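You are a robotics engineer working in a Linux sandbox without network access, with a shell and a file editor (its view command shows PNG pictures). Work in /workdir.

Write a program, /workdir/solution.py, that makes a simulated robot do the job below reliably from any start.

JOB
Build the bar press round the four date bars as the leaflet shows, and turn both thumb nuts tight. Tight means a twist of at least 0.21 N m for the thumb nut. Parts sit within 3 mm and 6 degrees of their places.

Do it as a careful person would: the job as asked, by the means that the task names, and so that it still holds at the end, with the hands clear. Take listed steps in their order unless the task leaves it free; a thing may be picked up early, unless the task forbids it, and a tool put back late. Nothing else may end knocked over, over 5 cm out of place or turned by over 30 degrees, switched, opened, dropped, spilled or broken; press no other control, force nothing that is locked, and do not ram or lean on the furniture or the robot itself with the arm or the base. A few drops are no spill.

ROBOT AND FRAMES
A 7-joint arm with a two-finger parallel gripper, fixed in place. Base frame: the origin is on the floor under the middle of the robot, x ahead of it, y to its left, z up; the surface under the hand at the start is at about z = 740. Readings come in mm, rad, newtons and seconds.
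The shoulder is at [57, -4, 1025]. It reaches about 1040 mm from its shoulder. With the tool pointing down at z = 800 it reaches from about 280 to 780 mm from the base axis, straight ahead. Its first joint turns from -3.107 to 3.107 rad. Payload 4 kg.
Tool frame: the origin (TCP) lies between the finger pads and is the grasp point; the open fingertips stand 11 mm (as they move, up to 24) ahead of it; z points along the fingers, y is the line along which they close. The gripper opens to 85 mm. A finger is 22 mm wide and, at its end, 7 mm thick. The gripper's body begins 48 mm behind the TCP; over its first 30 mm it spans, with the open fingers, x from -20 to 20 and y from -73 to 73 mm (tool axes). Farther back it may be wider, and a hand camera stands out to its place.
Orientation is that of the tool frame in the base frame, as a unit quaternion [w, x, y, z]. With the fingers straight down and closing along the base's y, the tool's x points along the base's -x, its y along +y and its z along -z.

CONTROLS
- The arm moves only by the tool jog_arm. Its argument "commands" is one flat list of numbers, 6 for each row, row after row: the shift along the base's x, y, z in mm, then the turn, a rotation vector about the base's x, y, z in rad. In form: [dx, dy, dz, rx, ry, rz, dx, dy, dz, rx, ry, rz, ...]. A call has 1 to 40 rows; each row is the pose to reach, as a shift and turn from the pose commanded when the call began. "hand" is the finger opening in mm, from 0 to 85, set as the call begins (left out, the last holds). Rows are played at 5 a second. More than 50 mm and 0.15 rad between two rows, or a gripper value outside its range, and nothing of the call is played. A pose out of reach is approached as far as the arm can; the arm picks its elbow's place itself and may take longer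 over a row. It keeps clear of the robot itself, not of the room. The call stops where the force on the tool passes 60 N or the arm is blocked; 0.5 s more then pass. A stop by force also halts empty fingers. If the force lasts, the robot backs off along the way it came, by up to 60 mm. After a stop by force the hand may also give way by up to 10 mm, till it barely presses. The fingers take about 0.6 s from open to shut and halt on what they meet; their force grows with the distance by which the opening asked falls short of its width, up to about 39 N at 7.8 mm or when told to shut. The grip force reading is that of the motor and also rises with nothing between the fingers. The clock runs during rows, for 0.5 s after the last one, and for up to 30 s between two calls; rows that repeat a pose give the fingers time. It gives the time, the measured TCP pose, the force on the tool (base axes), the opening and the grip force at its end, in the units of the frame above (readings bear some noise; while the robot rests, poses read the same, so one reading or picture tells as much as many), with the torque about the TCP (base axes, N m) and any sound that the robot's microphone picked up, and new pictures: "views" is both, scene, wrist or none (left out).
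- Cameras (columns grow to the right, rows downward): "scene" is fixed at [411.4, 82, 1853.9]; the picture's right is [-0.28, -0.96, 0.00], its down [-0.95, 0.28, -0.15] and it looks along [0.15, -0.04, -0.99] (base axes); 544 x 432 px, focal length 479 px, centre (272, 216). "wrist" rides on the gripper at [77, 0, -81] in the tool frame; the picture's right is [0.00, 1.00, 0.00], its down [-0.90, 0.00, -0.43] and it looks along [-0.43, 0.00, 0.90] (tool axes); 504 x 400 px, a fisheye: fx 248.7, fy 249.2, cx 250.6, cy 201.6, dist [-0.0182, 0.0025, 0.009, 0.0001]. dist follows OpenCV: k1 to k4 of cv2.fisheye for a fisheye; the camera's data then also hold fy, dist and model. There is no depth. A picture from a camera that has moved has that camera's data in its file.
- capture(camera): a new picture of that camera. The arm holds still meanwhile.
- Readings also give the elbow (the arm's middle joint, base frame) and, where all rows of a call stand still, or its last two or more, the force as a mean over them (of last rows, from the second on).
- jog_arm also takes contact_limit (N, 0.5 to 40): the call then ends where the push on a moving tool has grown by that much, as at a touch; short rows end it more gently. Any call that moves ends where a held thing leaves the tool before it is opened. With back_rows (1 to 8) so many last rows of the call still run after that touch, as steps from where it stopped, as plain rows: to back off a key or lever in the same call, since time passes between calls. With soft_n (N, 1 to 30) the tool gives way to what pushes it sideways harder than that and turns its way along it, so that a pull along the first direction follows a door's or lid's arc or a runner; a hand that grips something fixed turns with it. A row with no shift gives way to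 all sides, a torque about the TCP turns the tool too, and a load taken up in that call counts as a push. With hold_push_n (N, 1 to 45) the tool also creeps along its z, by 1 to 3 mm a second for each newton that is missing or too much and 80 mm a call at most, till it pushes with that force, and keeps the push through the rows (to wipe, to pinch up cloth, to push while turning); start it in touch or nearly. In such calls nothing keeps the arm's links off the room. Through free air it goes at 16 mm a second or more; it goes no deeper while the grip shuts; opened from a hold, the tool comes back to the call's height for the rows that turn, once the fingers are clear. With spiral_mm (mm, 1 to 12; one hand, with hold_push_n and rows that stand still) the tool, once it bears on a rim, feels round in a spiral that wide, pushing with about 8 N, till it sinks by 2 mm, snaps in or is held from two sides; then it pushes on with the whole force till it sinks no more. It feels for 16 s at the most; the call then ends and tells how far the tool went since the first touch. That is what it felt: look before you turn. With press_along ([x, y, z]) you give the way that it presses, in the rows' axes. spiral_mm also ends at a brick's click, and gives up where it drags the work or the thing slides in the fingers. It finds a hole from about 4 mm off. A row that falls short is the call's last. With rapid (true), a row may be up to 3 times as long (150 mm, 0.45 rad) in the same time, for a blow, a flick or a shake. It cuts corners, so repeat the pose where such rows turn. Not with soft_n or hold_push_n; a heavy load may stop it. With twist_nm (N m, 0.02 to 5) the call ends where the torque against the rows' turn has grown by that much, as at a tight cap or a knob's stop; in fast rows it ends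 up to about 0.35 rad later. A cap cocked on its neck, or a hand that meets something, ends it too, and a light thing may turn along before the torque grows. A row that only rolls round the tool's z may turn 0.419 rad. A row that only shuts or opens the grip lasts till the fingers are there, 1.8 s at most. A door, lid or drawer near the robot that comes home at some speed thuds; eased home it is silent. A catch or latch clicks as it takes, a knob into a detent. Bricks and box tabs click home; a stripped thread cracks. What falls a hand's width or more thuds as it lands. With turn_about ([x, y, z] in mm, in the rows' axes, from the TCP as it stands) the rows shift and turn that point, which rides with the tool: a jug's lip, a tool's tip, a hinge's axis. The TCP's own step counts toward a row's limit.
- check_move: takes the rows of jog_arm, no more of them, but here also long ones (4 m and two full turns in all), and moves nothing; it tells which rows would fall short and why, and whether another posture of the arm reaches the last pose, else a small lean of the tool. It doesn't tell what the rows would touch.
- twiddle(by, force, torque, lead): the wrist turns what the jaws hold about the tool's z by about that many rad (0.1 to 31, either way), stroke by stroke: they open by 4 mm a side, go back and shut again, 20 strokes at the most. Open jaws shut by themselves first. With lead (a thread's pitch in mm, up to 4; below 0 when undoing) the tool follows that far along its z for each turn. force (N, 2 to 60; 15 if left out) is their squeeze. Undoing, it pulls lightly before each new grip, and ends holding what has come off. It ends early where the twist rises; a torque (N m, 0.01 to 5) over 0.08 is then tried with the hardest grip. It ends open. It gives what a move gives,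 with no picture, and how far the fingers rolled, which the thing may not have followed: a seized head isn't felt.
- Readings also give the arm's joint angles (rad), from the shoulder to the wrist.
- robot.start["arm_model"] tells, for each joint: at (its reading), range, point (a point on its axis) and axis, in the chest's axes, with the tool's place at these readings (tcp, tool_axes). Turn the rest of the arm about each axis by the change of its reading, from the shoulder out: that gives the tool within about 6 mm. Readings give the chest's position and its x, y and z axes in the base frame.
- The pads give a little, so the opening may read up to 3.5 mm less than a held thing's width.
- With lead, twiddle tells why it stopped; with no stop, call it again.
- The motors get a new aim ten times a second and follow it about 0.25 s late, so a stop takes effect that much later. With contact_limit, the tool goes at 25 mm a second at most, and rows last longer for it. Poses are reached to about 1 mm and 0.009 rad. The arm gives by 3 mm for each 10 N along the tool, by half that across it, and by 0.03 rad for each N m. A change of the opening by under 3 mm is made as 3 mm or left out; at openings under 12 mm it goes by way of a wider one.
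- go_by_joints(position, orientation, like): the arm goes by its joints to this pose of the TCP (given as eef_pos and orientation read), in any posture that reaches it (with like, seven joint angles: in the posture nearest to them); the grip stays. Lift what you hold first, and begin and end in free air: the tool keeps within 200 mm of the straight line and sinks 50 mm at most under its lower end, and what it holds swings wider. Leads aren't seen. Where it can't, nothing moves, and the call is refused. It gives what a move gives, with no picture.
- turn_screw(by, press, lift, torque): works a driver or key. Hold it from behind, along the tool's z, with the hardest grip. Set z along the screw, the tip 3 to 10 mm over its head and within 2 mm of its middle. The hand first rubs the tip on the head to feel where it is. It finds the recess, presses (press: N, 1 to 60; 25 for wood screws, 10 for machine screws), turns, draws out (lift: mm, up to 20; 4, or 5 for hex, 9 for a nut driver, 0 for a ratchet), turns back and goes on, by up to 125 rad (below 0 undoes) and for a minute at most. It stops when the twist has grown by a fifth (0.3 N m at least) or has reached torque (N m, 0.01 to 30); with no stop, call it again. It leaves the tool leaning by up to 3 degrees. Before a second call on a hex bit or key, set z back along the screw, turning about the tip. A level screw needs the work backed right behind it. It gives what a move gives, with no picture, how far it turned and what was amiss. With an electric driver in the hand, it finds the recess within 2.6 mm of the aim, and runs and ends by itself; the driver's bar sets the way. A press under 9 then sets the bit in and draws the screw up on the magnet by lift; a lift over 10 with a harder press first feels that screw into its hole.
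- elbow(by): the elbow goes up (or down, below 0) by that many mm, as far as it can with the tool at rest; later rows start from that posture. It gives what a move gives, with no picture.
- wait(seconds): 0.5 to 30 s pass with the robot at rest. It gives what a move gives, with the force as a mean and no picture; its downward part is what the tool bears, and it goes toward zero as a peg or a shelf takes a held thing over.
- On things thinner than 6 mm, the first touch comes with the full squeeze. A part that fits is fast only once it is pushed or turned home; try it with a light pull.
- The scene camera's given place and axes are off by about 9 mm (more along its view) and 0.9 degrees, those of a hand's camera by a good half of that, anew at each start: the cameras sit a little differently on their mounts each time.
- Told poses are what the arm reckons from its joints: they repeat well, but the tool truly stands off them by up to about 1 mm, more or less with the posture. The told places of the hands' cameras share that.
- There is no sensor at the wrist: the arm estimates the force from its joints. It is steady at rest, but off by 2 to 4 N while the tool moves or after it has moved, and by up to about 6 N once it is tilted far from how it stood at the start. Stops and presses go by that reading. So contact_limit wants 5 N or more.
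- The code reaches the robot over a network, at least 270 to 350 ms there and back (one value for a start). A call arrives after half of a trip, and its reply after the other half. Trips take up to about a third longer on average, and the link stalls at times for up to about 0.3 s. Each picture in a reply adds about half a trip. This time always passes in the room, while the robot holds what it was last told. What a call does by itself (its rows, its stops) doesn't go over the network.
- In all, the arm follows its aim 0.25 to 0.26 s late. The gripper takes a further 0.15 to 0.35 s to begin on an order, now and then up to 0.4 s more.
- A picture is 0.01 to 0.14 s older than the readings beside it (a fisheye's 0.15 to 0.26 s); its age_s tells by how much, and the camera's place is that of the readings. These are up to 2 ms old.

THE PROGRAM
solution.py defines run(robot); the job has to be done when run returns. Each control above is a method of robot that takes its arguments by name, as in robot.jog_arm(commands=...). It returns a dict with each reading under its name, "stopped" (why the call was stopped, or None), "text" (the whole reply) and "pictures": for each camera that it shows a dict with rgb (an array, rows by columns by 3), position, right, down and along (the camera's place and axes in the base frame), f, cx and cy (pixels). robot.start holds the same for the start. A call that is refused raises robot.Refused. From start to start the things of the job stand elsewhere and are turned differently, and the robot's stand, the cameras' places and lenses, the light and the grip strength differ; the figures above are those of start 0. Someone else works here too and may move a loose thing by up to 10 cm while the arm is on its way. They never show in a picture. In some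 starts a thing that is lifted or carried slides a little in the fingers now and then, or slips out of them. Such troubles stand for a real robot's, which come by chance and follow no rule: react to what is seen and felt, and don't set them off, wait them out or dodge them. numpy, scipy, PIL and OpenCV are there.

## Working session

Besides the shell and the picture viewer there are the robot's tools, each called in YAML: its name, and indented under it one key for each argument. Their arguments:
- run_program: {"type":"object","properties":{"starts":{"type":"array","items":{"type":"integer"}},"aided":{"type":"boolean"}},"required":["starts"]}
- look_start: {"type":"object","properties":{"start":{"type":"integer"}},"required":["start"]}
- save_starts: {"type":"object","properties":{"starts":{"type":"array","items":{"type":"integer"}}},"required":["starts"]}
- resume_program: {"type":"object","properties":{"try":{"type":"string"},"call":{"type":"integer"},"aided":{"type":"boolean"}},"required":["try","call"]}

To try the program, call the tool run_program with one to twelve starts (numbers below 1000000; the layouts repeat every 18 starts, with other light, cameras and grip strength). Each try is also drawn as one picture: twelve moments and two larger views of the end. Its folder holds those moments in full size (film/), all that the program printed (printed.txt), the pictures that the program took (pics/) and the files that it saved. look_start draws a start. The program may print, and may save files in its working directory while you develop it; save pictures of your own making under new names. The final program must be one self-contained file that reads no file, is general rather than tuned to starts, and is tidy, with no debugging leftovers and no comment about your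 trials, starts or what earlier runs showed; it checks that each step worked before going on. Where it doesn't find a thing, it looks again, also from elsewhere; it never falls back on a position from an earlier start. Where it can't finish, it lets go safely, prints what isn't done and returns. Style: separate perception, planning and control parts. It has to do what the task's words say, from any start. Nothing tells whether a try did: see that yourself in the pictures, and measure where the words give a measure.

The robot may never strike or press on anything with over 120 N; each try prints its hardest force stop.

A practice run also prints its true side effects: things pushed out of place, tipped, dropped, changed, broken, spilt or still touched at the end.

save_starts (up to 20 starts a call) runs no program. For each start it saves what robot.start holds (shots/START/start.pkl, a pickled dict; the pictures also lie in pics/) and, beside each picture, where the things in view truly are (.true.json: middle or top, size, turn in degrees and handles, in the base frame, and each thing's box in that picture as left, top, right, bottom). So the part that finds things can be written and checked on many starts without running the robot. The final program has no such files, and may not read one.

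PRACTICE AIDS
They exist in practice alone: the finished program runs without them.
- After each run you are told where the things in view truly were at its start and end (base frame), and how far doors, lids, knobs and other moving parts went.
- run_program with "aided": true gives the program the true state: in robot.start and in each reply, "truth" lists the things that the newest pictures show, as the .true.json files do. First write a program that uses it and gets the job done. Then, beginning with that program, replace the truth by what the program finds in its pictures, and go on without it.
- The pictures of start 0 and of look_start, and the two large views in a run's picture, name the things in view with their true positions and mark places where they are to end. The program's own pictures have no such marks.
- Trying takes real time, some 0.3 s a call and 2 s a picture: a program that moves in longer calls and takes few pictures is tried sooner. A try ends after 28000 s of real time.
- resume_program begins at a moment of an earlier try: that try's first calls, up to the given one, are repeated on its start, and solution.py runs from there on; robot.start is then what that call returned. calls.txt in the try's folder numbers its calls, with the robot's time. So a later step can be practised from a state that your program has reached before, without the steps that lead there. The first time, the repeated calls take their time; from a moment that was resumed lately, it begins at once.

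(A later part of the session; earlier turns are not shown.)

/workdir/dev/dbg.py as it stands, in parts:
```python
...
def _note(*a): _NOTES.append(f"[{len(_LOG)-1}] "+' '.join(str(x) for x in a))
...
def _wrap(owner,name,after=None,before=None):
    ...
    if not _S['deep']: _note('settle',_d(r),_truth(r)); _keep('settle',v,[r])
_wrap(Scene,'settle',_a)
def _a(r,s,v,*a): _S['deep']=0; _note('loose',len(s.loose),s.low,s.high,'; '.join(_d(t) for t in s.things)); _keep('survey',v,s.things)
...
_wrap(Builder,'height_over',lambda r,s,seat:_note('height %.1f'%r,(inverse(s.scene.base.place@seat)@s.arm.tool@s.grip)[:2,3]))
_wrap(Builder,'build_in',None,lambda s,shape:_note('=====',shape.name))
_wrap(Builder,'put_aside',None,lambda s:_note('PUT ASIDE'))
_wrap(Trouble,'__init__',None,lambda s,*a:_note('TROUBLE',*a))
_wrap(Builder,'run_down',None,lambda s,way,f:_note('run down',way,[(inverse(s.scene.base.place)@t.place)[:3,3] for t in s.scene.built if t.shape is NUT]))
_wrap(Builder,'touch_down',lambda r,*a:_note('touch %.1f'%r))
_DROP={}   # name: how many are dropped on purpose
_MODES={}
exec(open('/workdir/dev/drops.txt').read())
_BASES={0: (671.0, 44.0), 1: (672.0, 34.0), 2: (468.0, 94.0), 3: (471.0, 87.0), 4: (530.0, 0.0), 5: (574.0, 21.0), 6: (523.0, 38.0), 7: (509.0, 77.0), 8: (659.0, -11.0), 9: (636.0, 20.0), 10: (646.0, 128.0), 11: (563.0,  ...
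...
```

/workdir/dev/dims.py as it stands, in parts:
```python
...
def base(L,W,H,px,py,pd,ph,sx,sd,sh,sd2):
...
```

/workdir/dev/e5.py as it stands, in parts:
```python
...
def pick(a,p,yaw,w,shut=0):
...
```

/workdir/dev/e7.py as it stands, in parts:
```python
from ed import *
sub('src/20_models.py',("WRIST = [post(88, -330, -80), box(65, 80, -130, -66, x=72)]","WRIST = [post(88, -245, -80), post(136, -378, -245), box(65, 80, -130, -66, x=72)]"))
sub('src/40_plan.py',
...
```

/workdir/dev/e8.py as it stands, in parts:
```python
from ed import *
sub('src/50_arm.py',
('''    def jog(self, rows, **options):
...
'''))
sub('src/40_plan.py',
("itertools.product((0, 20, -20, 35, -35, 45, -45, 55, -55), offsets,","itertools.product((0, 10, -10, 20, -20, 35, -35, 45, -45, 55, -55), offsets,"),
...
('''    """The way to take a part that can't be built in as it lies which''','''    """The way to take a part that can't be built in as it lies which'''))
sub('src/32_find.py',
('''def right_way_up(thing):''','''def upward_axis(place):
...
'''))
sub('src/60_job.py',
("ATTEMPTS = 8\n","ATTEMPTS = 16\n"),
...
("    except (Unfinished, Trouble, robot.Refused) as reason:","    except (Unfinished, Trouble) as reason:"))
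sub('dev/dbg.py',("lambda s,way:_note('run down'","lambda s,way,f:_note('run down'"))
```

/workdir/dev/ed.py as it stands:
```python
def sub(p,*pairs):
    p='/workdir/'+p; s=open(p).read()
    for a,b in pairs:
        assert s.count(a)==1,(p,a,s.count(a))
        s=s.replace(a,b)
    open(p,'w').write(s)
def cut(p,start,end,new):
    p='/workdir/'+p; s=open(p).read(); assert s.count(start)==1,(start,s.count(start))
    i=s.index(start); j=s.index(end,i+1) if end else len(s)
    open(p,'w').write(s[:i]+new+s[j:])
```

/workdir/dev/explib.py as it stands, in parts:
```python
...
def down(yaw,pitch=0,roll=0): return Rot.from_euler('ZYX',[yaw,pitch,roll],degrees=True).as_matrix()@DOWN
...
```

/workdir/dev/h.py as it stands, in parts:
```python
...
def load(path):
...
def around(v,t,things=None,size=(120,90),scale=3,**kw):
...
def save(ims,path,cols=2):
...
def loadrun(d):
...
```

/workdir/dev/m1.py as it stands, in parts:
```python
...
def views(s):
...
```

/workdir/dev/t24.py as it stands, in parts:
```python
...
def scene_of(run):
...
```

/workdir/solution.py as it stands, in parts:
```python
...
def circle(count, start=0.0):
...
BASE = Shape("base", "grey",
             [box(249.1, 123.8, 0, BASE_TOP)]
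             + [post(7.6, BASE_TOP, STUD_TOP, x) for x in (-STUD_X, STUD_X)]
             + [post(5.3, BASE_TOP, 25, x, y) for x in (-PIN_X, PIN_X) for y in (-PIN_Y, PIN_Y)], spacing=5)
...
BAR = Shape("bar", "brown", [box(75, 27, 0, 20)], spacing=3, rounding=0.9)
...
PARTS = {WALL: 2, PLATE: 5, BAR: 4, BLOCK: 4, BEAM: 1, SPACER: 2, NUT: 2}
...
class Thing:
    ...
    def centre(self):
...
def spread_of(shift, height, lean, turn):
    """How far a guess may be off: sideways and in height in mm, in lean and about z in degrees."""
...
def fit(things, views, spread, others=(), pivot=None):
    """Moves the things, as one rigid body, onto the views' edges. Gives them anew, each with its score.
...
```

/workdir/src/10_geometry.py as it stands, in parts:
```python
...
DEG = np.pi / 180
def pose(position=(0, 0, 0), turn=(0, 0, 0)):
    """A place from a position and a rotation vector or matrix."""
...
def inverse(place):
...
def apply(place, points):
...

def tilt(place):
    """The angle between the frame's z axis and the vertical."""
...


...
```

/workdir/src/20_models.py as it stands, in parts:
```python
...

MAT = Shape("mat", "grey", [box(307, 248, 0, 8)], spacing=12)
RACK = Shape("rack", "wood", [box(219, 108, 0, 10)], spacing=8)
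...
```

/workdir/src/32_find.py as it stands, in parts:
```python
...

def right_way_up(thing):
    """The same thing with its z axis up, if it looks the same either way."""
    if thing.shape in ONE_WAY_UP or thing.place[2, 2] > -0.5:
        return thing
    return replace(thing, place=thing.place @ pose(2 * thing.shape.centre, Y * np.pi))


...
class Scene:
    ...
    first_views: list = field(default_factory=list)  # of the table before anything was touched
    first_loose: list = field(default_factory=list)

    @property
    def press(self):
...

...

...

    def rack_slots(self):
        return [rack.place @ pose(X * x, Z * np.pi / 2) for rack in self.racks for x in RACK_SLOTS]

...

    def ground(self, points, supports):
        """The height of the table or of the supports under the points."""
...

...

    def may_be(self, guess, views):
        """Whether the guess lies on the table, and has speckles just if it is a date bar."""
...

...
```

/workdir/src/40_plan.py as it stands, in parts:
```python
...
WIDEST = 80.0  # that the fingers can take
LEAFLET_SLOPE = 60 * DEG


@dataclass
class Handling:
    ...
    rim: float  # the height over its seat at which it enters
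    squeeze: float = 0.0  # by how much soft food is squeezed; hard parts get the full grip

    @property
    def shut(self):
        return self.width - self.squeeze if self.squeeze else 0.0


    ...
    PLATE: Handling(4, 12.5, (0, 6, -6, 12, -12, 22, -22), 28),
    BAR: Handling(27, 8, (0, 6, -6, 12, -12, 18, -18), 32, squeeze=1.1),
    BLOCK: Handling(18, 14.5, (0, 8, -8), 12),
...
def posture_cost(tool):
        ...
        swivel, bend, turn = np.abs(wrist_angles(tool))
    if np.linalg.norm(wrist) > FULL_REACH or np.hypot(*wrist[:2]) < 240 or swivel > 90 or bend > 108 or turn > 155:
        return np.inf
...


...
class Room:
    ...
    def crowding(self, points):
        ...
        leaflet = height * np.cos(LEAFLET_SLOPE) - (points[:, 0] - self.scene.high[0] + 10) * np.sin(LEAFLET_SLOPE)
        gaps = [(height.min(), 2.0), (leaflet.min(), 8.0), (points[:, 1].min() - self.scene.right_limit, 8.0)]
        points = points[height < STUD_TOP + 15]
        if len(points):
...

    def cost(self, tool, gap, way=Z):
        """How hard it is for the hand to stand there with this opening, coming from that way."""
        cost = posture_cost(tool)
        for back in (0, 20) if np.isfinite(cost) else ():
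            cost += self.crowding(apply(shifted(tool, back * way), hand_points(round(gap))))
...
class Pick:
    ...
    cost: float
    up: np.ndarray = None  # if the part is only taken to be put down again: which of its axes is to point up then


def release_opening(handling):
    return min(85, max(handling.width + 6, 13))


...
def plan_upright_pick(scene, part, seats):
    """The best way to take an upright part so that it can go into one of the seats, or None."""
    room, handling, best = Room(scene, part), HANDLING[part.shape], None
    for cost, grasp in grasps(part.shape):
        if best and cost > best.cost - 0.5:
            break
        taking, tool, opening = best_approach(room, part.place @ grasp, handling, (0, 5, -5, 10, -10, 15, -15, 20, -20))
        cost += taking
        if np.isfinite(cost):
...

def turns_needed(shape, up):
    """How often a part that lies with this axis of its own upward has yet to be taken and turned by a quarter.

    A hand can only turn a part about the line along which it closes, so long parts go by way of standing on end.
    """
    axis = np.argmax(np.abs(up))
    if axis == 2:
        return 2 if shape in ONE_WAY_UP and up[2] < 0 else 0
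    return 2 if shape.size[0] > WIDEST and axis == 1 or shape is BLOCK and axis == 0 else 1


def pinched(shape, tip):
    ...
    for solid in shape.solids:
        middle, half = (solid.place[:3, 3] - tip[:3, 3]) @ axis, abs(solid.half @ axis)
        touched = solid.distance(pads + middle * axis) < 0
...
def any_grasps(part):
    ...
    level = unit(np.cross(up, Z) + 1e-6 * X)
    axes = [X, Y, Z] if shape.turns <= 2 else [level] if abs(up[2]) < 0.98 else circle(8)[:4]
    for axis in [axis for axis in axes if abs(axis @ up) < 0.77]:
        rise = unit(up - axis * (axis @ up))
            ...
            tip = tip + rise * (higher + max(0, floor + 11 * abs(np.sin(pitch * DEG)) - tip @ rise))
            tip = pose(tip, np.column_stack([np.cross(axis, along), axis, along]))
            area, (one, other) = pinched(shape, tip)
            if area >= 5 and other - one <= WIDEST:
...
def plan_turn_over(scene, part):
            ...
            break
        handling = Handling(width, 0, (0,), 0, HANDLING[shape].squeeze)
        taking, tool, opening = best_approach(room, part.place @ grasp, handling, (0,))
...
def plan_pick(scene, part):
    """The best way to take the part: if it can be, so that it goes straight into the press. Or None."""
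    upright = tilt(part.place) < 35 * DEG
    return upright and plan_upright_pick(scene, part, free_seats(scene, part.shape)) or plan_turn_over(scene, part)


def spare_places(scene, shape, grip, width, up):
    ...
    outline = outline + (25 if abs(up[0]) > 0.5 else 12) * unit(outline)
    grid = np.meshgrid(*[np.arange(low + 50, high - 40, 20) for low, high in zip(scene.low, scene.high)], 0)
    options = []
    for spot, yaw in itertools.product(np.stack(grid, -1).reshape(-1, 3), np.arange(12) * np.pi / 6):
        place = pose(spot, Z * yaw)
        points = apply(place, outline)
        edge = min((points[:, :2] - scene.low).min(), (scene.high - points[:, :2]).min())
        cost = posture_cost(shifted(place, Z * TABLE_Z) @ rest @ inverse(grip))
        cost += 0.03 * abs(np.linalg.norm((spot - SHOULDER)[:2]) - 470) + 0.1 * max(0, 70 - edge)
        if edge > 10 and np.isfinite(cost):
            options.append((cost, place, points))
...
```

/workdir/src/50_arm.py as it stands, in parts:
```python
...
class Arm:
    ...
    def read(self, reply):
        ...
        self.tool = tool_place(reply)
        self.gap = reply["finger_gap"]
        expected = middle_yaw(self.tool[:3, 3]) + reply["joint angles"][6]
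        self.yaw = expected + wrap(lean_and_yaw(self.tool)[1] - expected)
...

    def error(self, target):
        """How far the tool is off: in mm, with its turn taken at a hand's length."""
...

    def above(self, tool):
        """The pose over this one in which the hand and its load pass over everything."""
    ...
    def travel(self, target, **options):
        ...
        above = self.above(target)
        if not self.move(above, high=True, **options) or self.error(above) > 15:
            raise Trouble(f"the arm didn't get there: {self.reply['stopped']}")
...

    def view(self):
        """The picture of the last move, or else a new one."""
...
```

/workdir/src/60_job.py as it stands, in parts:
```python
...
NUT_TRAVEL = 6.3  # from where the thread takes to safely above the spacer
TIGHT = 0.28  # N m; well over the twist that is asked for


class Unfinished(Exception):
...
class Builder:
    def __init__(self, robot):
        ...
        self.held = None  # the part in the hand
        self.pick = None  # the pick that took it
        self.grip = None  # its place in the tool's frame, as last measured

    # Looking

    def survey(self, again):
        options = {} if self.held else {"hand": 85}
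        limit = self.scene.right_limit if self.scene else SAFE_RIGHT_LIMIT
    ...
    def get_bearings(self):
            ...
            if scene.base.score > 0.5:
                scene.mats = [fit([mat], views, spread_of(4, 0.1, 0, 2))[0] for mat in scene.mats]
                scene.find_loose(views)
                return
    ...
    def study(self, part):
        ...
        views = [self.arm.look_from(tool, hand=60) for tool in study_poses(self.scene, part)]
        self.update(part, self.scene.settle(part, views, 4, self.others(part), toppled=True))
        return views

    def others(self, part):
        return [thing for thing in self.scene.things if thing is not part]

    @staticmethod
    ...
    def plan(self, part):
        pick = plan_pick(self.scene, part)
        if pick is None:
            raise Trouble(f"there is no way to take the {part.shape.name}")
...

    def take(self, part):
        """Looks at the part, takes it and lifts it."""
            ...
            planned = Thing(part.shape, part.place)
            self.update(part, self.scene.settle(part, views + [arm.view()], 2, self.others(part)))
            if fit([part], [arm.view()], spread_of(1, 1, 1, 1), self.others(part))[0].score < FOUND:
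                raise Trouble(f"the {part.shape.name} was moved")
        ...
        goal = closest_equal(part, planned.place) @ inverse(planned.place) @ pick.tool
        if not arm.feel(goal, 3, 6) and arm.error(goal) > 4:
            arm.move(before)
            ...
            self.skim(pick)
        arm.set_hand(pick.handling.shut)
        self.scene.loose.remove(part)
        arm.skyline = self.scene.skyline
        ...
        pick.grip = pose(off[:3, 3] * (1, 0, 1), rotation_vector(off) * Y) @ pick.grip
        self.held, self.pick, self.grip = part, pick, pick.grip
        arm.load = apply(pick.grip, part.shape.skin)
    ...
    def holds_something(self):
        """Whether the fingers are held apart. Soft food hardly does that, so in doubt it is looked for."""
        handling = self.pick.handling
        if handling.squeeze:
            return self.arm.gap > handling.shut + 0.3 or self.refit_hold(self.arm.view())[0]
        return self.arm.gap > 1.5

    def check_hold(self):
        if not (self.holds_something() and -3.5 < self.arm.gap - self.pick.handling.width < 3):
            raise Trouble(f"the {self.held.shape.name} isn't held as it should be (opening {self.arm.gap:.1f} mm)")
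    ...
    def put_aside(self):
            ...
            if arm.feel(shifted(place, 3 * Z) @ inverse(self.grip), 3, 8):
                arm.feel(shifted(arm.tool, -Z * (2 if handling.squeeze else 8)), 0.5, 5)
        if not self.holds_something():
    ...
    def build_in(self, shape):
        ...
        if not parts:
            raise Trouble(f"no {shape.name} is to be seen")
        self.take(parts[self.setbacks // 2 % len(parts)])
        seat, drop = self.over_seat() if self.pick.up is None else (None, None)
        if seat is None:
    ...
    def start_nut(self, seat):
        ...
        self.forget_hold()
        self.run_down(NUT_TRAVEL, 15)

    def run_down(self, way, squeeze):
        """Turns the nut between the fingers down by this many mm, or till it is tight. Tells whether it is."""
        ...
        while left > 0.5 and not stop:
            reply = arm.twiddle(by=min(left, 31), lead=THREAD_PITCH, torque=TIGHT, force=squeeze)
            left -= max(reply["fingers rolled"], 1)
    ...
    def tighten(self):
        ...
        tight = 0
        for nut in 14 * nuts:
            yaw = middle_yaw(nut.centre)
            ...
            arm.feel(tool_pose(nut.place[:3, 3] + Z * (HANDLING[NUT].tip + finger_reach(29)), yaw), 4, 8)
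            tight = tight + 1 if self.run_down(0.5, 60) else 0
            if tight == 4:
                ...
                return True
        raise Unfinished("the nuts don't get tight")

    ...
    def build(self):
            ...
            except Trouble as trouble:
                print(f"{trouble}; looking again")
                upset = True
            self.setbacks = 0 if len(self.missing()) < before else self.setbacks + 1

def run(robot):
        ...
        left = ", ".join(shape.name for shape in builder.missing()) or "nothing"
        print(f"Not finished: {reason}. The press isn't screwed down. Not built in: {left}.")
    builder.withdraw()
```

View /workdir/start0/pics/000_scene.png

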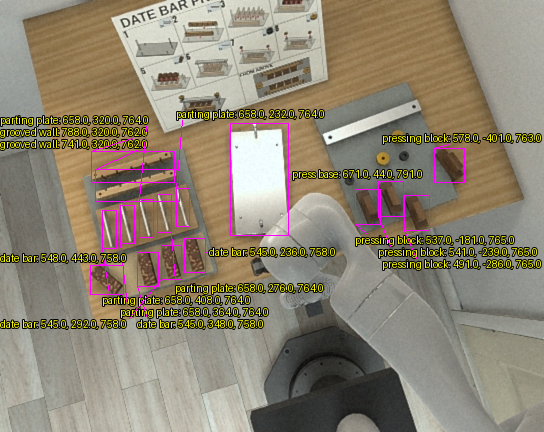

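```bash
cd /workdir/dev; cat > e60.py <<'E'
from ed import *
# bars
sub('src/32_find.py',
('''    def may_be(self, guess, views):''','''    def examine(self, part, views, shift, toppled=False):
        """Fits a loose part to near views. A bar's edges tell little of its lean, so that is taken from its speckles."""
        others = [thing for thing in self.things if thing is not part]
        fitted = self.settle(part, views, shift, others, toppled)
        lean = speckle_lean(views[:2], fitted) if part.shape is BAR else None
        if lean is None or np.linalg.norm(lean) < 3 * DEG:
            return fitted
        leaning = Thing(BAR, nudged(fitted.place, pose(fitted.centre), np.array([0, 0, 0, *lean])))
        return fit([leaning], views, spread_of(2, 2, 0.3, 2), others)[0]

    def may_be(self, guess, views):'''),
('''    first_loose: list = field(default_factory=list)
''','''    first_loose: list = field(default_factory=list)
    failed: list = field(default_factory=list)  # the tool's poses in picks that went wrong
'''),
('''    def ground(self, points, supports):''','''    def on_press(self, thing):
        points = apply(inverse(self.base.place) @ thing.place, thing.shape.skin)
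        return np.any(np.all(np.abs(points[:, :2]) < BASE.size[:2] / 2 - 3, axis=1))

    def ground(self, points, supports):'''))
sub('src/40_plan.py',
('''    squeeze: float = 0.0  # by how much soft food is squeezed; hard parts get the full grip

    @property
    def shut(self):
        return self.width - self.squeeze if self.squeeze else 0.0
''','''    soft: bool = False  # hard parts get the full grip
'''),
('32, squeeze=1.1)','32, soft=True)'),
('HANDLING[shape].squeeze)','HANDLING[shape].soft)'),
('''        taking, tool, opening = best_approach(room, part.place @ grasp, handling, (0, 5, -5, 10, -10, 15, -15, 20, -20))
''','''        taking, tool, opening = best_approach(room, part.place @ grasp, handling, rolls)
'''),
('''    room, handling, best = Room(scene, part), HANDLING[part.shape], None
''','''    room, handling, best = Room(scene, part), HANDLING[part.shape], None
    rolls = (0, 5, -5) if handling.soft else (0, 5, -5, 10, -10, 15, -15, 20, -20)  # more would dent it
'''),
('''        cost = posture_cost(tool)
        for back''','''        cost = posture_cost(tool) + 20 * sum(distance_between(tool, failed) < 10 for failed in self.scene.failed)
        for back'''),
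('abs(solid.half @ axis)','np.linalg.norm(solid.half * axis)'),
('''    axes = [X, Y, Z] if shape.turns <= 2 else [level] if abs(up[2]) < 0.98 else circle(8)[:4]
''','''    axes = [X, Y, Z] if shape.turns <= 2 else [level, Z] if abs(up[2]) < 0.98 else circle(8)[:4]
'''),
('''            tip = pose(tip, np.column_stack([np.cross(axis, along), axis, along]))
''','''            if shape.turns > 2 and abs(up[2]) < 0.7 and (tip - shape.centre) @ along < 2.5:
                continue  # taken above its middle, a round part would squirt out
            tip = pose(tip, np.column_stack([np.cross(axis, along), axis, along]))
'''))
sub('src/10_geometry.py',
('''def tilt(place):''','''def distance_between(one, other):
    """How far two poses of the tool differ: in mm, with their turn taken at a hand's length."""
    return np.linalg.norm(one[:3, 3] - other[:3, 3]) + 80 * np.linalg.norm(rotation_vector(inverse(one) @ other))


def tilt(place):'''))
cut('src/50_arm.py','    def error(self, target):','    def above(','')
sub('src/50_arm.py',
('''        self.gap = reply["finger_gap"]
''','''        self.gap, self.squeeze = reply["finger_gap"], reply["finger_force"]
'''),
('self.error(above) > 15','distance_between(self.tool, above) > 15'),
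('''    def view(self):''','''    def shut_gently(self, width):
        """Shuts the fingers on something soft of this width, a little further each time, till they just press on it."""
        for short in np.arange(-2.1, 3, 0.8):
            self.set_hand(width - short)
            if self.squeeze > (1.2 if short > 1 else 2.5):
                return
            self.set_hand(width - short + 4)  # the fingers make no small steps

    def view(self):'''))
sub('src/60_job.py',
('''self.scene.settle(part, views, 4, self.others(part), toppled=True))
        return views

    def others(self, part):
        return [thing for thing in self.scene.things if thing is not part]
''','''self.scene.examine(part, views, 4, toppled=True))
        return views
'''),
('self.scene.settle(part, views + [arm.view()], 2, self.others(part)))','self.scene.examine(part, views + [arm.view()], 2))'),
('spread_of(1, 1, 1, 1), self.others(part))','spread_of(1, 1, 1, 1), self.scene.things)'),
('arm.error(goal) > 4','distance_between(arm.tool, goal) > 4'),
('''        arm.set_hand(pick.handling.shut)
''','''        if pick.handling.soft:
            arm.shut_gently(pick.handling.width)
        else:
            arm.set_hand(0)
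'''),
('''        pick = plan_pick(self.scene, part)
        if pick is None:''','''        self.pick = pick = plan_pick(self.scene, part)
        if pick is None:'''),
('self.held, self.pick, self.grip = part, pick, pick.grip','self.held, self.grip = part, pick.grip'),
('''        handling = self.pick.handling
        if handling.squeeze:
            return self.arm.gap > handling.shut + 0.3 or self.refit_hold(self.arm.view())[0]
        return self.arm.gap > 1.5
''','''        arm, handling = self.arm, self.pick.handling
        if handling.soft:
            return arm.squeeze > 0.6 or (arm.gap < handling.width + 0.5 and self.refit_hold(arm.view())[0])
        return arm.gap > 1.5
'''),
('''"""Whether the fingers are held apart. Soft food hardly does that, so in doubt it is looked for."""''','''"""Whether something holds the fingers apart. Soft food hardly does that, so in doubt it is looked for."""'''),
('self.pick.handling.width < 3)','self.pick.handling.width < 3.5)'),
('2 if handling.squeeze else 8','2 if handling.soft else 8'),
('''            raise Trouble(f"no {shape.name} is to be seen")
''','''            raise Trouble(f"no {shape.name} is to be seen")
        parts = [part for part in parts if self.scene.on_press(part)] or parts
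'''),
('''                print(f"{trouble}; looking again")
''','''                print(f"{trouble}; looking again")
                self.scene.failed += [self.pick.tool] if self.pick else []
'''),
# nuts
('''TIGHT = 0.28  # N m; well over the twist that is asked for
''','''TIGHT = 0.28  # N m; well over the twist that is asked for
TIGHT_ENOUGH = 0.23  # N m; for fingers that slip on the nut before that
'''),
('self.run_down(NUT_TRAVEL, 15)','self.run_down(NUT_TRAVEL, 15, TIGHT)'),
('def run_down(self, way, squeeze):','def run_down(self, way, squeeze, twist):'),
('torque=TIGHT, force','torque=twist, force'),
('for nut in 14 * nuts:','for nut, twist in zip(itertools.cycle(nuts), 14 * [TIGHT] + 14 * [TIGHT_ENOUGH]):'),
('self.run_down(0.5, 60)','self.run_down(0.5, 60, twist)'),
('raise Unfinished("the nuts don\'t get tight")','raise Unfinished("the fingers slip on the nuts before the twist asked for is felt")'),
('''f"Not finished: {reason}. The press isn't screwed down. Not built in: {left}."''','''f"Not finished: {reason}. The nuts aren't known to be tight. Not built in: {left}."'''))
sub('dev/dbg.py',
("lambda s,way,f:_note('run down',way,","lambda s,way,f,tw:_note('run down',way,tw,"),
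("exec(open('/workdir/dev/drops.txt').read())","#DROPS"),
("_wrap(Scene,'settle',_a)","_wrap(Scene,'examine',_a)"))
E
python3 e60.py; cd ..; cat > mk.sh <<'E'
#!/bin/bash
cd /workdir; cat src/[0-8]*.py > solution.py; [ "$1" = final ] || sed '/^#DROPS/r dev/drops.txt' dev/dbg.py >> solution.py; python3 -c "import solution"; wc -l solution.py
E
./mk.sh; grep -n "\.error(\|\.shut\b\|\.squeeze\|self.others" src/*.py
cd dev; cat > t51.py <<'E'
from t24 import *
# plans for the bars as they lie natively
for r in sys.argv[1:]:
    sc=scene_of(r); cam,V,L,C,F=loadrun(r)
    for s in PARTS:
        if s is BAR: break
        for seat in all_seats(sc,s): sc.built.append(Thing(s,seat))
        sc.loose=[t for t in sc.loose if t.shape is not s]
    bars=sorted([t for t in sc.loose if t.shape is BAR],key=lambda t:np.linalg.norm(t.centre-SHOULDER)+500*tilt(t.place))
    for p in bars:
        st=[(ns,th[0]) for n,tag,ns,th in F if tag=='settle' and th[0].shape is BAR and len(ns)==2 and np.linalg.norm(th[0].centre-p.centre)<15]
        if st: p.place=sc.examine(p,[V[n] for n in st[0][0]],4,True).place
        out=f'{r} {p.centre.round()} y{heading(p.place[:3,0])/DEG%180:.0f} t{tilt(p.place)/DEG:.0f}'; sc.loose.remove(p); show=False
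        for k in range(4):
            t=time.time(); sc.loose.append(p); pick=plan_pick(sc,p); sc.loose.remove(p)
            if not pick: out+=' NONE'; show=True; break
            if pick.up is None: out+=f' direct c{pick.cost:.0f} o{pick.opening:.0f}'; show|=pick.cost>12; break
            pl=spare_place(sc,BAR,pick.grip,pick.handling.width,pick.up); show=True
            if pl is None: out+=' NOPLACE'; break
            p=right_way_up(sc.rested(Thing(BAR,pl)))
            out+=f' | w{pick.handling.width:.0f} c{pick.cost:.0f} l{tilt(pick.tool@DOWN)/DEG:.0f}>{tilt(pl@inverse(pick.grip)@DOWN)/DEG:.0f} n{turns_needed(BAR,pick.up)} {p.centre[:2].round()} {time.time()-t:.0f}s'
        if show: print(out)
E
(python3 t51.py 016_start37 016_start43 016_start51 021_start66 021_start71 016_start38 016_start45 016_start46 021_start54 > ../tmp/o1 2>&1 &  python3 t51.py 021_start57 021_start58 021_start59 021_start60 021_start62 021_start65 021_start67 021_start68 021_start70 > ../tmp/o2 2>&1; wait); cat ../tmp/o1 ../tmp/o2
```

```text
2088 solution.py
src/50_arm.py:24:        self.gap, self.squeeze = reply["finger_gap"], reply["finger_force"]
src/50_arm.py:106:            if self.squeeze > (1.2 if short > 1 else 2.5):
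src/60_job.py:135:            return arm.squeeze > 0.6 or (arm.gap < handling.width + 0.5 and self.refit_hold(arm.view())[0])
016_start37 [705. 507. 760.] y8 t20 | w27 c15 l48>46 n0 [530. -40.] 4s direct c5 o45
016_start43 [502. 508. 753.] y179 t22 direct c18 o47
016_start43 [626. 501. 757.] y167 t18 | w75 c8 l11>28 n0 [ 502. -160.] 2s direct c4 o45
021_start66 [631. 565. 755.] y6 t18 | w75 c15 l35>53 n0 [482. 241.] 4s direct c4 o45
021_start71 [546. 510. 754.] y166 t12 direct c15 o47
016_start46 [529. 522. 754.] y3 t90 | w75 c15 l35>55 n0 [582.  -8.] 3s direct c5 o45
```

```bash
cd /workdir/dev; cat > t52.py <<'E'
from h import *
for edge in (300,350,400,450):
  for y in (0,100,200,300,400,480):
    out=[]
    for az in (0,20):
      for dip in (0,15):
        for flip in (1,-1):
            z=np.array([np.cos(az*DEG)*np.cos(dip*DEG),np.sin(az*DEG)*np.cos(dip*DEG),-np.sin(dip*DEG)])
            x=unit(np.cross(Z,z))*flip; R=np.column_stack([x,np.cross(z,x),z])
            t=pose((edge-24,y,742),R); a=wrist_angles(t)
            if flip==1: out.append(f'| a{az}d{dip} r{np.hypot(*wrist_offset(t)[:2]):.0f} {a[0]:.0f},{a[1]:.0f},{a[2]:.0f}')
            else: out[-1]+=f'/{a[2]:.0f}'
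    print(edge,y,*out)
L=pickle.load(open('/workdir/runs/021_start54/log.pkl','rb'))
print([np.round(j['range'],2).tolist() for j in L[0]['arm_model']['joints']] if 'joints' in L[0]['arm_model'] else L[0]['arm_model'])
E
python3 t52.py
```

```text
300 0 | a0d0 r94 -0,22,-90/90 | a0d15 r83 -180,5,90/-90 | a20d0 r130 54,45,-46/134 | a20d15 r122 85,36,-18/162
300 100 | a0d0 r137 -64,54,-139/41 | a0d15 r130 -88,48,-159/21 | a20d0 r76 -43,23,-130/50 | a20d15 r65 -123,21,149/-31
300 200 | a0d0 r221 -70,75,-126/54 | a0d15 r217 -82,64,-131/49 | a20d0 r120 -81,74,-151/29 | a20d15 r117 -100,72,-162/18
300 300 | a0d0 r314 -74,84,-109/71 | a0d15 r311 -80,71,-108/72 | a20d0 r208 -89,89,-132/48 | a20d15 r208 -101,80,-133/47
300 400 | a0d0 r411 -77,90,-91/89 | a0d15 r409 -78,75,-89/91 | a20d0 r303 -95,92,-112/68 | a20d15 r305 -102,78,-110/70
300 480 | a0d0 r489 -79,92,-77/103 | a0d15 r487 -77,78,-75/105 | a20d0 r381 -99,91,-97/83 | a20d15 r383 -101,76,-94/86
350 0 | a0d0 r44 -0,10,-90/90 | a0d15 r33 -180,22,90/-90 | a20d0 r109 74,60,-30/150 | a20d15 r104 98,59,-11/169
350 100 | a0d0 r109 -79,69,-153/27 | a0d15 r105 -100,68,-167/13 | a20d0 r26 -47,9,-137/43 | a20d15 r16 -158,29,113/-67
350 200 | a0d0 r205 -81,82,-132/48 | a0d15 r203 -94,73,-135/45 | a20d0 r97 -92,95,-157/23 | a20d15 r99 -107,96,-163/17
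350 300 | a0d0 r303 -82,87,-112/68 | a0d15 r302 -89,74,-111/69 | a20d0 r196 -99,99,-134/46 | a20d15 r198 -111,90,-133/47
350 400 | a0d0 r402 -84,90,-93/87 | a0d15 r401 -85,75,-91/89 | a20d0 r295 -104,96,-113/67 | a20d15 r298 -111,82,-110/70
350 480 | a0d0 r482 -85,91,-79/101 | a0d15 r481 -83,76,-76/104 | a20d0 r375 -106,92,-98/82 | a20d15 r378 -109,77,-95/85
400 0 | a0d0 r6 180,178,-90/90 | a0d15 r17 180,177,-90/90 | a20d0 r109 87,84,-25/155 | a20d15 r108 104,84,-17/163
400 100 | a0d0 r100 -91,93,-157/23 | a0d15 r101 -107,95,-162/18 | a20d0 r25 99,146,-11/169 | a20d15 r35 112,155,-18/162
400 200 | a0d0 r200 -91,91,-134/46 | a0d15 r201 -104,83,-134/46 | a20d0 r97 -105,122,-153/27 | a20d15 r104 -120,121,-150/30
400 300 | a0d0 r300 -91,90,-112/68 | a0d15 r300 -98,77,-111/69 | a20d0 r196 -110,109,-131/49 | a20d15 r201 -122,99,-128/52
400 400 | a0d0 r400 -91,90,-93/87 | a0d15 r400 -93,75,-91/89 | a20d0 r295 -113,100,-111/69 | a20d15 r300 -120,85,-108/72
400 480 | a0d0 r480 -91,90,-79/101 | a0d15 r480 -88,75,-76/104 | a20d0 r375 -114,93,-97/83 | a20d15 r379 -116,77,-94/86
450 0 | a0d0 r56 180,167,-90/90 | a0d15 r67 180,161,-90/90 | a20d0 r130 98,103,-31/149 | a20d15 r133 112,100,-31/149
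450 100 | a0d0 r115 -104,116,-150/30 | a0d15 r120 -119,114,-147/33 | a20d0 r75 123,150,-37/143 | a20d15 r85 139,147,-48/132
450 200 | a0d0 r208 -102,100,-131/49 | a0d15 r211 -114,90,-129/51 | a20d0 r120 -127,139,-135/45 | a20d15 r129 -142,131,-126/54
450 300 | a0d0 r305 -100,94,-111/69 | a0d15 r307 -107,80,-109/71 | a20d0 r208 -123,116,-124/56 | a20d15 r215 -134,103,-119/61
450 400 | a0d0 r404 -98,90,-93/87 | a0d15 r406 -99,75,-90/90 | a20d0 r303 -122,102,-108/72 | a20d15 r309 -128,86,-105/75
450 480 | a0d0 r483 -97,89,-78/102 | a0d15 r485 -94,74,-75/105 | a20d0 r381 -121,94,-96/84 | a20d15 r387 -123,77,-93/87
{'at': [0.08709, 0.23003, 0.43406, 1.57132, -0.10001, 1.36205, -2.78171], 'range': [[-3.05433, 3.05433], [-2.19911, 2.19911], [-3.05433, 3.05433], [0.03491, 2.53073], [-3.05433, 3.05433], [-2.04204, 2.04204], [-3.05433, 3.05433]], 'point': [[60.0, 0.0, -128.4], [60.5, -5.4, 0.0], [108.8, -7.5, 204.8], [158.7, 2.6, 409.1], [351.8, -62.7, 365.2], [448.9, -98.8, 343.3], [449.1, -98.3, 175.8]], 'axis': [[0.0, 0.0, 1.0], [-0.087, 0.9962, 0.0], [-0.2271, -0.0198, -0.9737], [0.329, 0.9395, -0.0959], [-0.9165, 0.3421, 0.2074], [0.3501, 0.9367, 0.0017], [-0.0004, -0.0017, 1.0]], 'slides': [False, False, False, False, False, False, False], 'tcp': [449.1, -98.1, 33.8], 'tool_axes': [[-1.0, -0.0023, -0.0004], [-0.0023, 1.0, 0.0017], [0.0004, 0.0017, -1.0]]}
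```

```bash
cd /workdir/dev; cat > e61.py <<'E'
from ed import *
sub('src/20_models.py',
('''MAT = Shape(''','''LEDGE = Shape("near edge of the table", "wood", [box(40, 160, -10, 0, x=20)])
LEDGE.edges = LEDGE.edges[np.hypot(*LEDGE.edges.points[:, ::2].T) < 0.1]
MAT = Shape('''))
E
python3 e61.py; cat > t53.py <<'E'
from t24 import *
ims=[]
for d in sorted(glob.glob('/workdir/runs/021*')+glob.glob('/workdir/runs/022*'),key=lambda d:d[-2:]):
    r=os.path.basename(d); sc=scene_of(r); cam,V,L,C,F=loadrun(r)
    views=[V[n] for n in [ns for n,tag,ns,t in F if tag=='survey'][0]]
    y=min(400,sc.high[1]-100)
    g=Thing(LEDGE,pose((sc.low[0],y,TABLE_Z))); near=sorted(views,key=lambda v:np.linalg.norm(v.eye[:3,3]-g.centre))[:2]
    f=[fit([g],vs,spread_of(6,0,0,0.5))[0] for vs in (near,near[:1],near[1:])]
    print(r,sc.low[0],[f'{t.place[0,3]:.1f} s{t.score:.2f} n{t.seen}' for t in f], [round(m.centre[0],1) for m in sc.mats if m.centre[1]>0])
    if r[:3]=='021' and len(ims)<6: ims.append(around(near[0],f[0],size=(160,70),scale=3,r=8))
save(ims,'/workdir/tmp/a.png')
E
python3 t53.py
```

```text
021_start54 451.0 ['449.7 s0.84 n80', '449.7 s0.74 n40', '449.4 s0.85 n40'] [np.float64(648.2)]
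022_start54 451.0 ['450.0 s0.83 n80', '450.0 s0.74 n40', '449.3 s0.85 n40'] [np.float64(646.0)]
021_start57 305.5 ['298.9 s0.89 n80', '299.0 s0.84 n40', '298.8 s0.85 n40'] [np.float64(497.3)]
022_start57 305.5 ['299.1 s0.87 n80', '299.3 s0.86 n40', '298.5 s0.85 n40'] [np.float64(497.0)]
021_start58 359.5 ['350.7 s0.77 n80', '351.0 s0.80 n40', '349.9 s0.80 n40'] [np.float64(548.9)]
022_start58 359.5 ['350.5 s0.79 n80', '350.6 s0.82 n40', '349.8 s0.79 n40'] [np.float64(548.8)]
021_start59 398.5 ['400.7 s0.78 n80', '400.8 s0.70 n40', '400.6 s0.77 n40'] [np.float64(599.8)]
022_start59 398.5 ['401.1 s0.77 n80', '401.1 s0.74 n40', '401.0 s0.74 n40'] [np.float64(599.0)]
021_start60 353.5 ['350.0 s0.47 n80', '349.8 s0.52 n40', '350.2 s0.41 n40'] [np.float64(548.8)]
022_start60 353.5 ['350.2 s0.58 n80', '350.1 s0.55 n40', '350.3 s0.53 n40'] [np.float64(548.3)]
021_start62 448.0 ['450.7 s0.78 n80', '450.7 s0.71 n40', '450.7 s0.76 n40'] [np.float64(646.1)]
022_start62 448.0 ['450.7 s0.79 n80', '450.8 s0.75 n40', '450.5 s0.77 n40'] [np.float64(646.1)]
021_start65 401.5 ['400.7 s0.83 n80', '398.5 s0.73 n40', '400.0 s0.85 n40'] [np.float64(598.3)]
022_start65 401.5 ['398.8 s0.81 n80', '400.9 s0.73 n40', '399.5 s0.85 n40'] [np.float64(596.4)]
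021_start66 352.0 ['348.6 s0.81 n80', '348.5 s0.80 n40', '349.2 s0.81 n40'] [np.float64(549.3)]
022_start66 352.0 ['348.7 s0.82 n80', '348.6 s0.79 n40', '349.2 s0.81 n40'] [np.float64(549.4)]
021_start67 394.0 ['398.9 s0.86 n80', '398.9 s0.83 n40', '399.1 s0.81 n40'] [np.float64(596.8)]
022_start67 394.0 ['398.9 s0.86 n80', '398.9 s0.83 n40', '399.1 s0.82 n40'] [np.float64(596.7)]
021_start68 397.0 ['398.4 s0.83 n80', '398.6 s0.80 n40', '398.2 s0.80 n40'] [np.float64(596.3)]Traceback (most recent call last):
  File "/workdir/dev/t53.py", line 4, in <module>
    r=os.path.basename(d); sc=scene_of(r); cam,V,L,C,F=loadrun(r)
                              ~~~~~~~~^^^
  File "/workdir/dev/t24.py", line 4, in scene_of
    cam,V,L,C,F=loadrun(run); th=[t for n,tag,ns,t in F if tag=='survey'][0]
                ~~~~~~~^^^^^
  File "/workdir/dev/h.py", line 46, in loadrun
    cam,vs,L=load(d+'/log.pkl'); C,F,S=pickle.load(open(d+'/dbg.pkl','rb'))
             ~~~~^^^^^^^^^^^^^^
  File "/workdir/dev/h.py", line 12, in load
    L=pickle.load(open(path,'rb')); cam=Camera(L[0]); vs=[]
                  ~~~~^^^^^^^^^^^
FileNotFoundError: [Errno 2] No such file or directory: '/workdir/runs/022_start68/log.pkl'
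```

View /workdir/tmp/a.png

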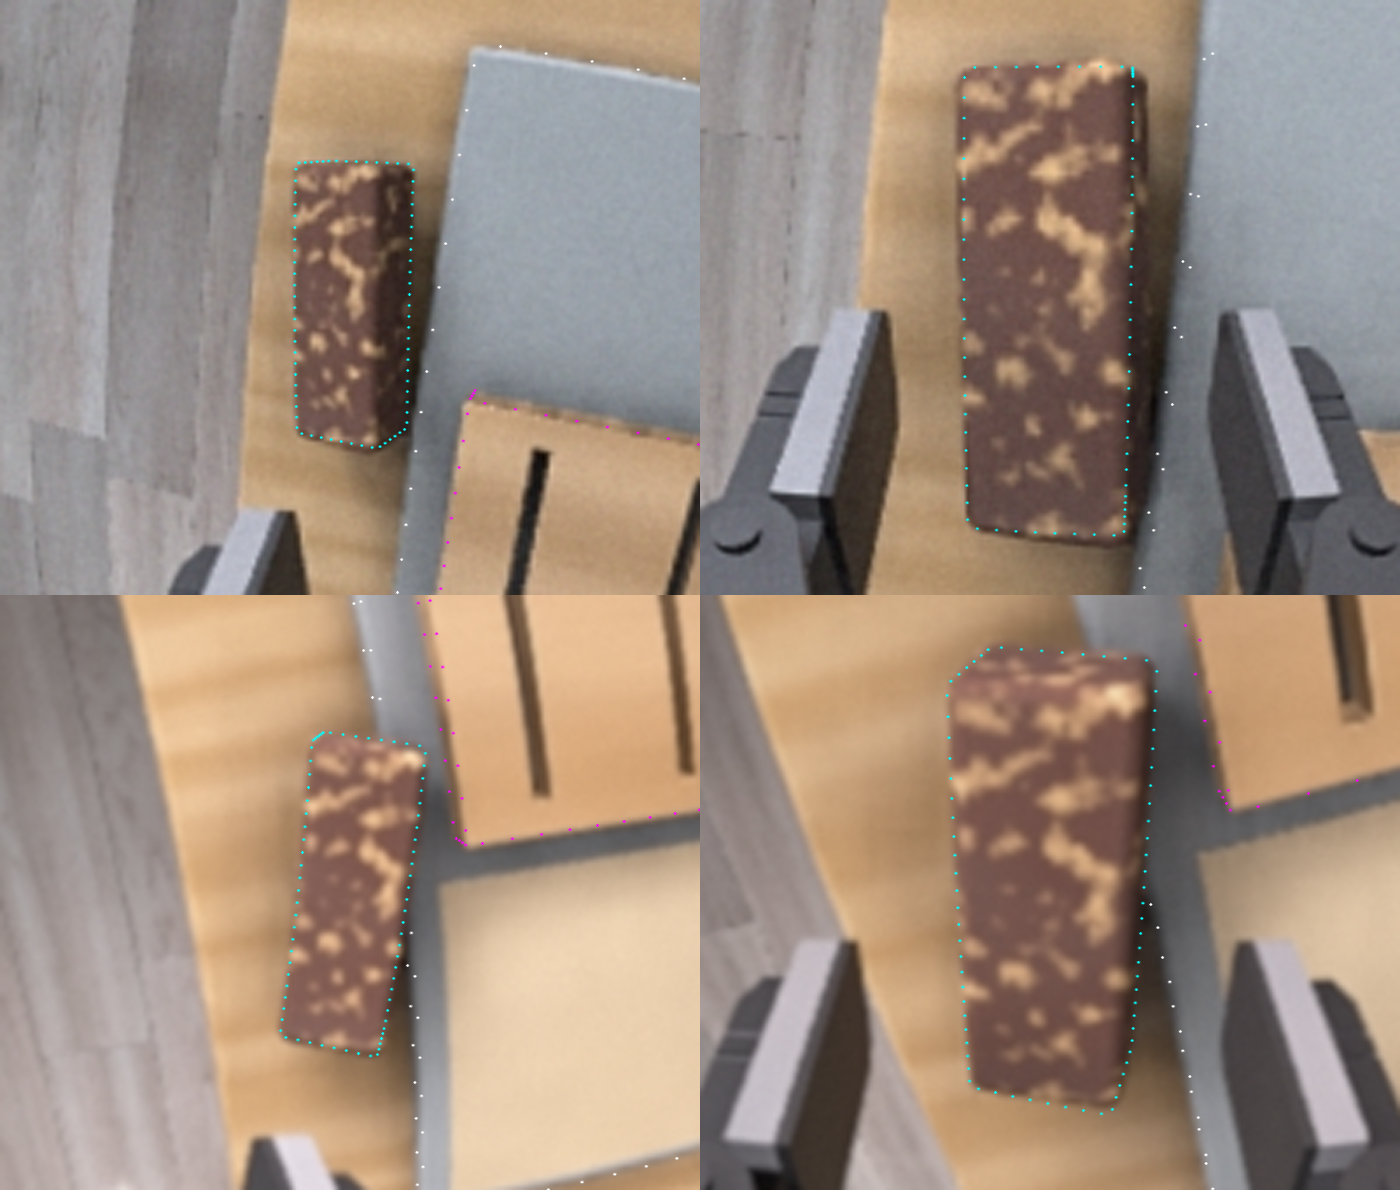

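```bash
cd /workdir/dev; cat > e62.py <<'E'
from ed import *
sub('src/32_find.py',
('''def right_way_up(thing):
    """The same thing with its z axis up, if it looks the same either way."""
    if thing.shape in ONE_WAY_UP or thing.place[2, 2] > -0.5:
        return thing
    return replace(thing, place=thing.place @ pose(2 * thing.shape.centre, Y * np.pi))
''','''def upside_down(thing):
    return replace(thing, place=thing.place @ pose(2 * thing.shape.centre, Y * np.pi))


def right_way_up(thing):
    """The same thing with its z axis up, if it looks the same either way."""
    return thing if thing.shape in ONE_WAY_UP or thing.place[2, 2] > -0.5 else upside_down(thing)
'''),
('''    def rack_slots(self):''','''    def refine_table(self, views):
        """Fits the mats and the table's near edge once the camera's true place is known."""
        self.mats = [fit([mat], views, spread_of(4, 0.1, 0, 2))[0] for mat in self.mats]
        ledge = Thing(LEDGE, pose((self.low[0], self.high[1] - 130, TABLE_Z)))
        self.low[0] = fit([ledge], nearest_views(views, ledge, 3), spread_of(6, 0, 0, 0.5))[0].place[0, 3]

    def rack_slots(self):'''))
sub('src/40_plan.py',
('swivel > 90','swivel > 105'),
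('''        gaps = [(height.min(), 2.0), (leaflet.min(), 8.0), (points[:, 1].min() - self.scene.right_limit, 8.0)]
''','''        table = np.maximum(height, self.scene.low[0] - points[:, 0])
        gaps = [(table.min(), 2.0), (leaflet.min(), 8.0), (points[:, 1].min() - self.scene.right_limit, 8.0)]
'''),
('''def turns_needed(shape, up):''','''def plan_ledge_pick(scene, plate):
    """The way to take a plate that lies over the table's near edge by its faces, with a level hand. Or None."""
    outward = plate if plate.place[0, 2] < 0 else upside_down(plate)
    overhang = scene.low[0] - apply(outward.place, 2 * PLATE.centre)[0]
    if outward.place[0, 2] > -0.98 or overhang < 7:
        return None
    room, handling = Room(scene, plate), HANDLING[PLATE]
    picks = []
    for place, short in itertools.product(PLATE.equals(outward.place), (1.5, 3.5)):
        grasp = pose(Z * (PLATE.size[2] - overhang + short + finger_reach(handling.width))) @ DOWN
        cost, tool, opening = best_approach(room, place @ grasp, handling, (0, 5, -5))
        picks.append(Pick(tool, opening, inverse(grasp), handling, cost + short))
    return min((pick for pick in picks if pick.tool is not None), key=lambda pick: pick.cost, default=None)


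def turns_needed(shape, up):'''),
('''    A hand can only turn a part about the line along which it closes, so long parts go by way of standing on end.
    """
    axis = np.argmax(np.abs(up))
''','''    A hand can only turn a part about the line along which it closes, so long parts go by way of standing on end.
    A plate won't stay so; it goes by way of the table's edge.
    """
    axis = np.argmax(np.abs(up))
    if shape is PLATE:
        return (3, 1, 0)[axis]
'''),
('''    upright = tilt(part.place) < 35 * DEG
    return upright and plan_upright_pick(scene, part, free_seats(scene, part.shape)) or plan_turn_over(scene, part)
''','''    pick = None
    if tilt(part.place) < 35 * DEG:
        pick = plan_upright_pick(scene, part, free_seats(scene, part.shape))
    elif part.shape is PLATE:
        pick = plan_ledge_pick(scene, part)
    return pick or plan_turn_over(scene, part)
'''),
('''    grid = np.meshgrid(*[np.arange(low + 50, high - 40, 20) for low, high in zip(scene.low, scene.high)], 0)
    options = []
    for spot, yaw in itertools.product(np.stack(grid, -1).reshape(-1, 3), np.arange(12) * np.pi / 6):
        place = pose(spot, Z * yaw)
''','''    xs, ys = [np.arange(low + 50, high - 40, 20) for low, high in zip(scene.low, scene.high)]
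    yaws, on_ledge = np.arange(12) * np.pi / 6, shape is PLATE and abs(up[1]) > 0.5
    if on_ledge:
        xs, ys, yaws = [scene.low[0] + PLATE.size[2] / 2 - OVERHANG], np.arange(270, ys[-1], 5), yaws[3::6]
    options = []
    for x, y, yaw in itertools.product(xs, ys, yaws):
        place = pose((x, y, 0), Z * yaw)
'''),
('''np.linalg.norm((spot - SHOULDER)[:2]) - 470''','''np.linalg.norm((x, y) - SHOULDER[:2]) - 470'''),
('if edge > 10 and np.isfinite(cost):','if (edge > 10 or on_ledge) and np.isfinite(cost):'),
('''LEAFLET_SLOPE = 60 * DEG
''','''LEAFLET_SLOPE = 60 * DEG
OVERHANG = 11.0  # of a plate that is laid on the table's edge
'''))
sub('src/60_job.py',
('''                scene.mats = [fit([mat], views, spread_of(4, 0.1, 0, 2))[0] for mat in scene.mats]
''','''                scene.refine_table(views)
'''))
cut('src/60_job.py','    def take(self, part):','        if pick.handling.soft:','''    def approach(self, part):
        """Plans the pick and brings the open hand close before the part. Gives the tool's pose that takes it."""
        arm, scene = self.arm, self.scene
        views = self.study(part)
        for _ in range(3):
            pick, planned = self.plan(part), part.place
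            back = (part.top + 10 - apply(pick.tool, Z * finger_reach(pick.opening))[2]) / max(-pick.tool[2, 2], 0.1)
            before = pick.tool @ pose(-Z * min(back, 50))
            arm.travel(before, hand=pick.opening)
            if not arm.feel(before, 8, 8, look=True):
                raise Trouble(f"something is in the way above the {part.shape.name}")
            if pick.level:  # the camera sees it only edge-on
                break
            self.update(part, scene.examine(part, views + [arm.view()], 2))
            if fit([part], [arm.view()], spread_of(1, 1, 1, 1), scene.things)[0].score < FOUND:
                raise Trouble(f"the {part.shape.name} was moved")
            shift, turn = misfit(part, planned)
            if shift < 3 and turn < 5 * DEG:
                break
        return closest_equal(part, planned) @ inverse(planned) @ pick.tool

    def take(self, part):
        """Looks at the part, takes it and lifts it."""
        goal = self.approach(part)
        arm, pick, before = self.arm, self.pick, self.arm.tool
        if not arm.feel(goal, 3, 6) and distance_between(arm.tool, goal) > 4:
            arm.move(before)
            raise Trouble(f"the fingers didn't get round the {part.shape.name}")
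        if part.top - apply(goal, Z * finger_reach(pick.handling.width))[2] < 5 and not pick.level:
            self.skim(pick)
''')
sub('src/40_plan.py',
('''which of its axes is to point up then
''','''which of its axes is to point up then

    @property
    def level(self):
        return tilt(self.tool @ DOWN) > 75 * DEG
'''))
E
python3 e62.py; python3 t24.py plate 1 | cut -c1-200 & python3 t24.py plate 2 | cut -c1-200; wait
```

```text
015_start6 plate [ 711. -188.  748.] | w32 c79 l10>17 n1 [360. 360.] 1s direct
015_start3 plate [596. -49. 742.] | w32 c67 l0>0 n1 [304. 400.] 0s direct
015_start7 plate [720. 255. 747.] | w32 c78 l11>15 n1 [362. 485.] 1s direct
014_start4 plate [ 556. -387.  750.] | w32 c67 l0>0 n1 [360. 360.] 0s direct
014_start5 plate [694.  78. 749.] | w32 c72 l14>4 n1 [407. 335.] 0s direct
015_start6 plate [ 472. -230.  750.] | w32 c70 l0>0 n1 [360. 360.] 0s direct
015_start3 plate [354. 118. 747.] NONE
015_start7 plate [ 477. -395.  742.] | w32 c70 l0>0 n1 [362. 490.] 0s direct
014_start4 plate [546. 155. 742.] | w32 c67 l0>0 n1 [360. 360.] 0s direct
014_start5 plate [ 578. -307.  750.] | w32 c66 l0>0 n1 [406. 330.] 0s direct
```

```bash
cd /workdir/dev; python3 - <<'E'
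from ed import *
sub('dev/dbg.py',("_wrap(Builder,'build_in',None,lambda s,shape:_note('=====',shape.name))","""def _b(s,shape):
    _note('=====',shape.name)
    if _DROP.get('stop')==shape.name: raise Unfinished('stop on purpose')
_wrap(Builder,'build_in',None,_b)"""))
E
cat > drops.txt <<'E'
_A={'plate':3,'stop':'bar'}; _B={'plate':1,'stop':'block'}
_MODES={0:_A,3:_A,5:_A,8:_A,14:_A,11:_A,1:_B,7:_B,12:_B,17:_B,10:_B,15:_B}
E
cd ..; ./mk.sh
```

```text
2138 solution.py
```

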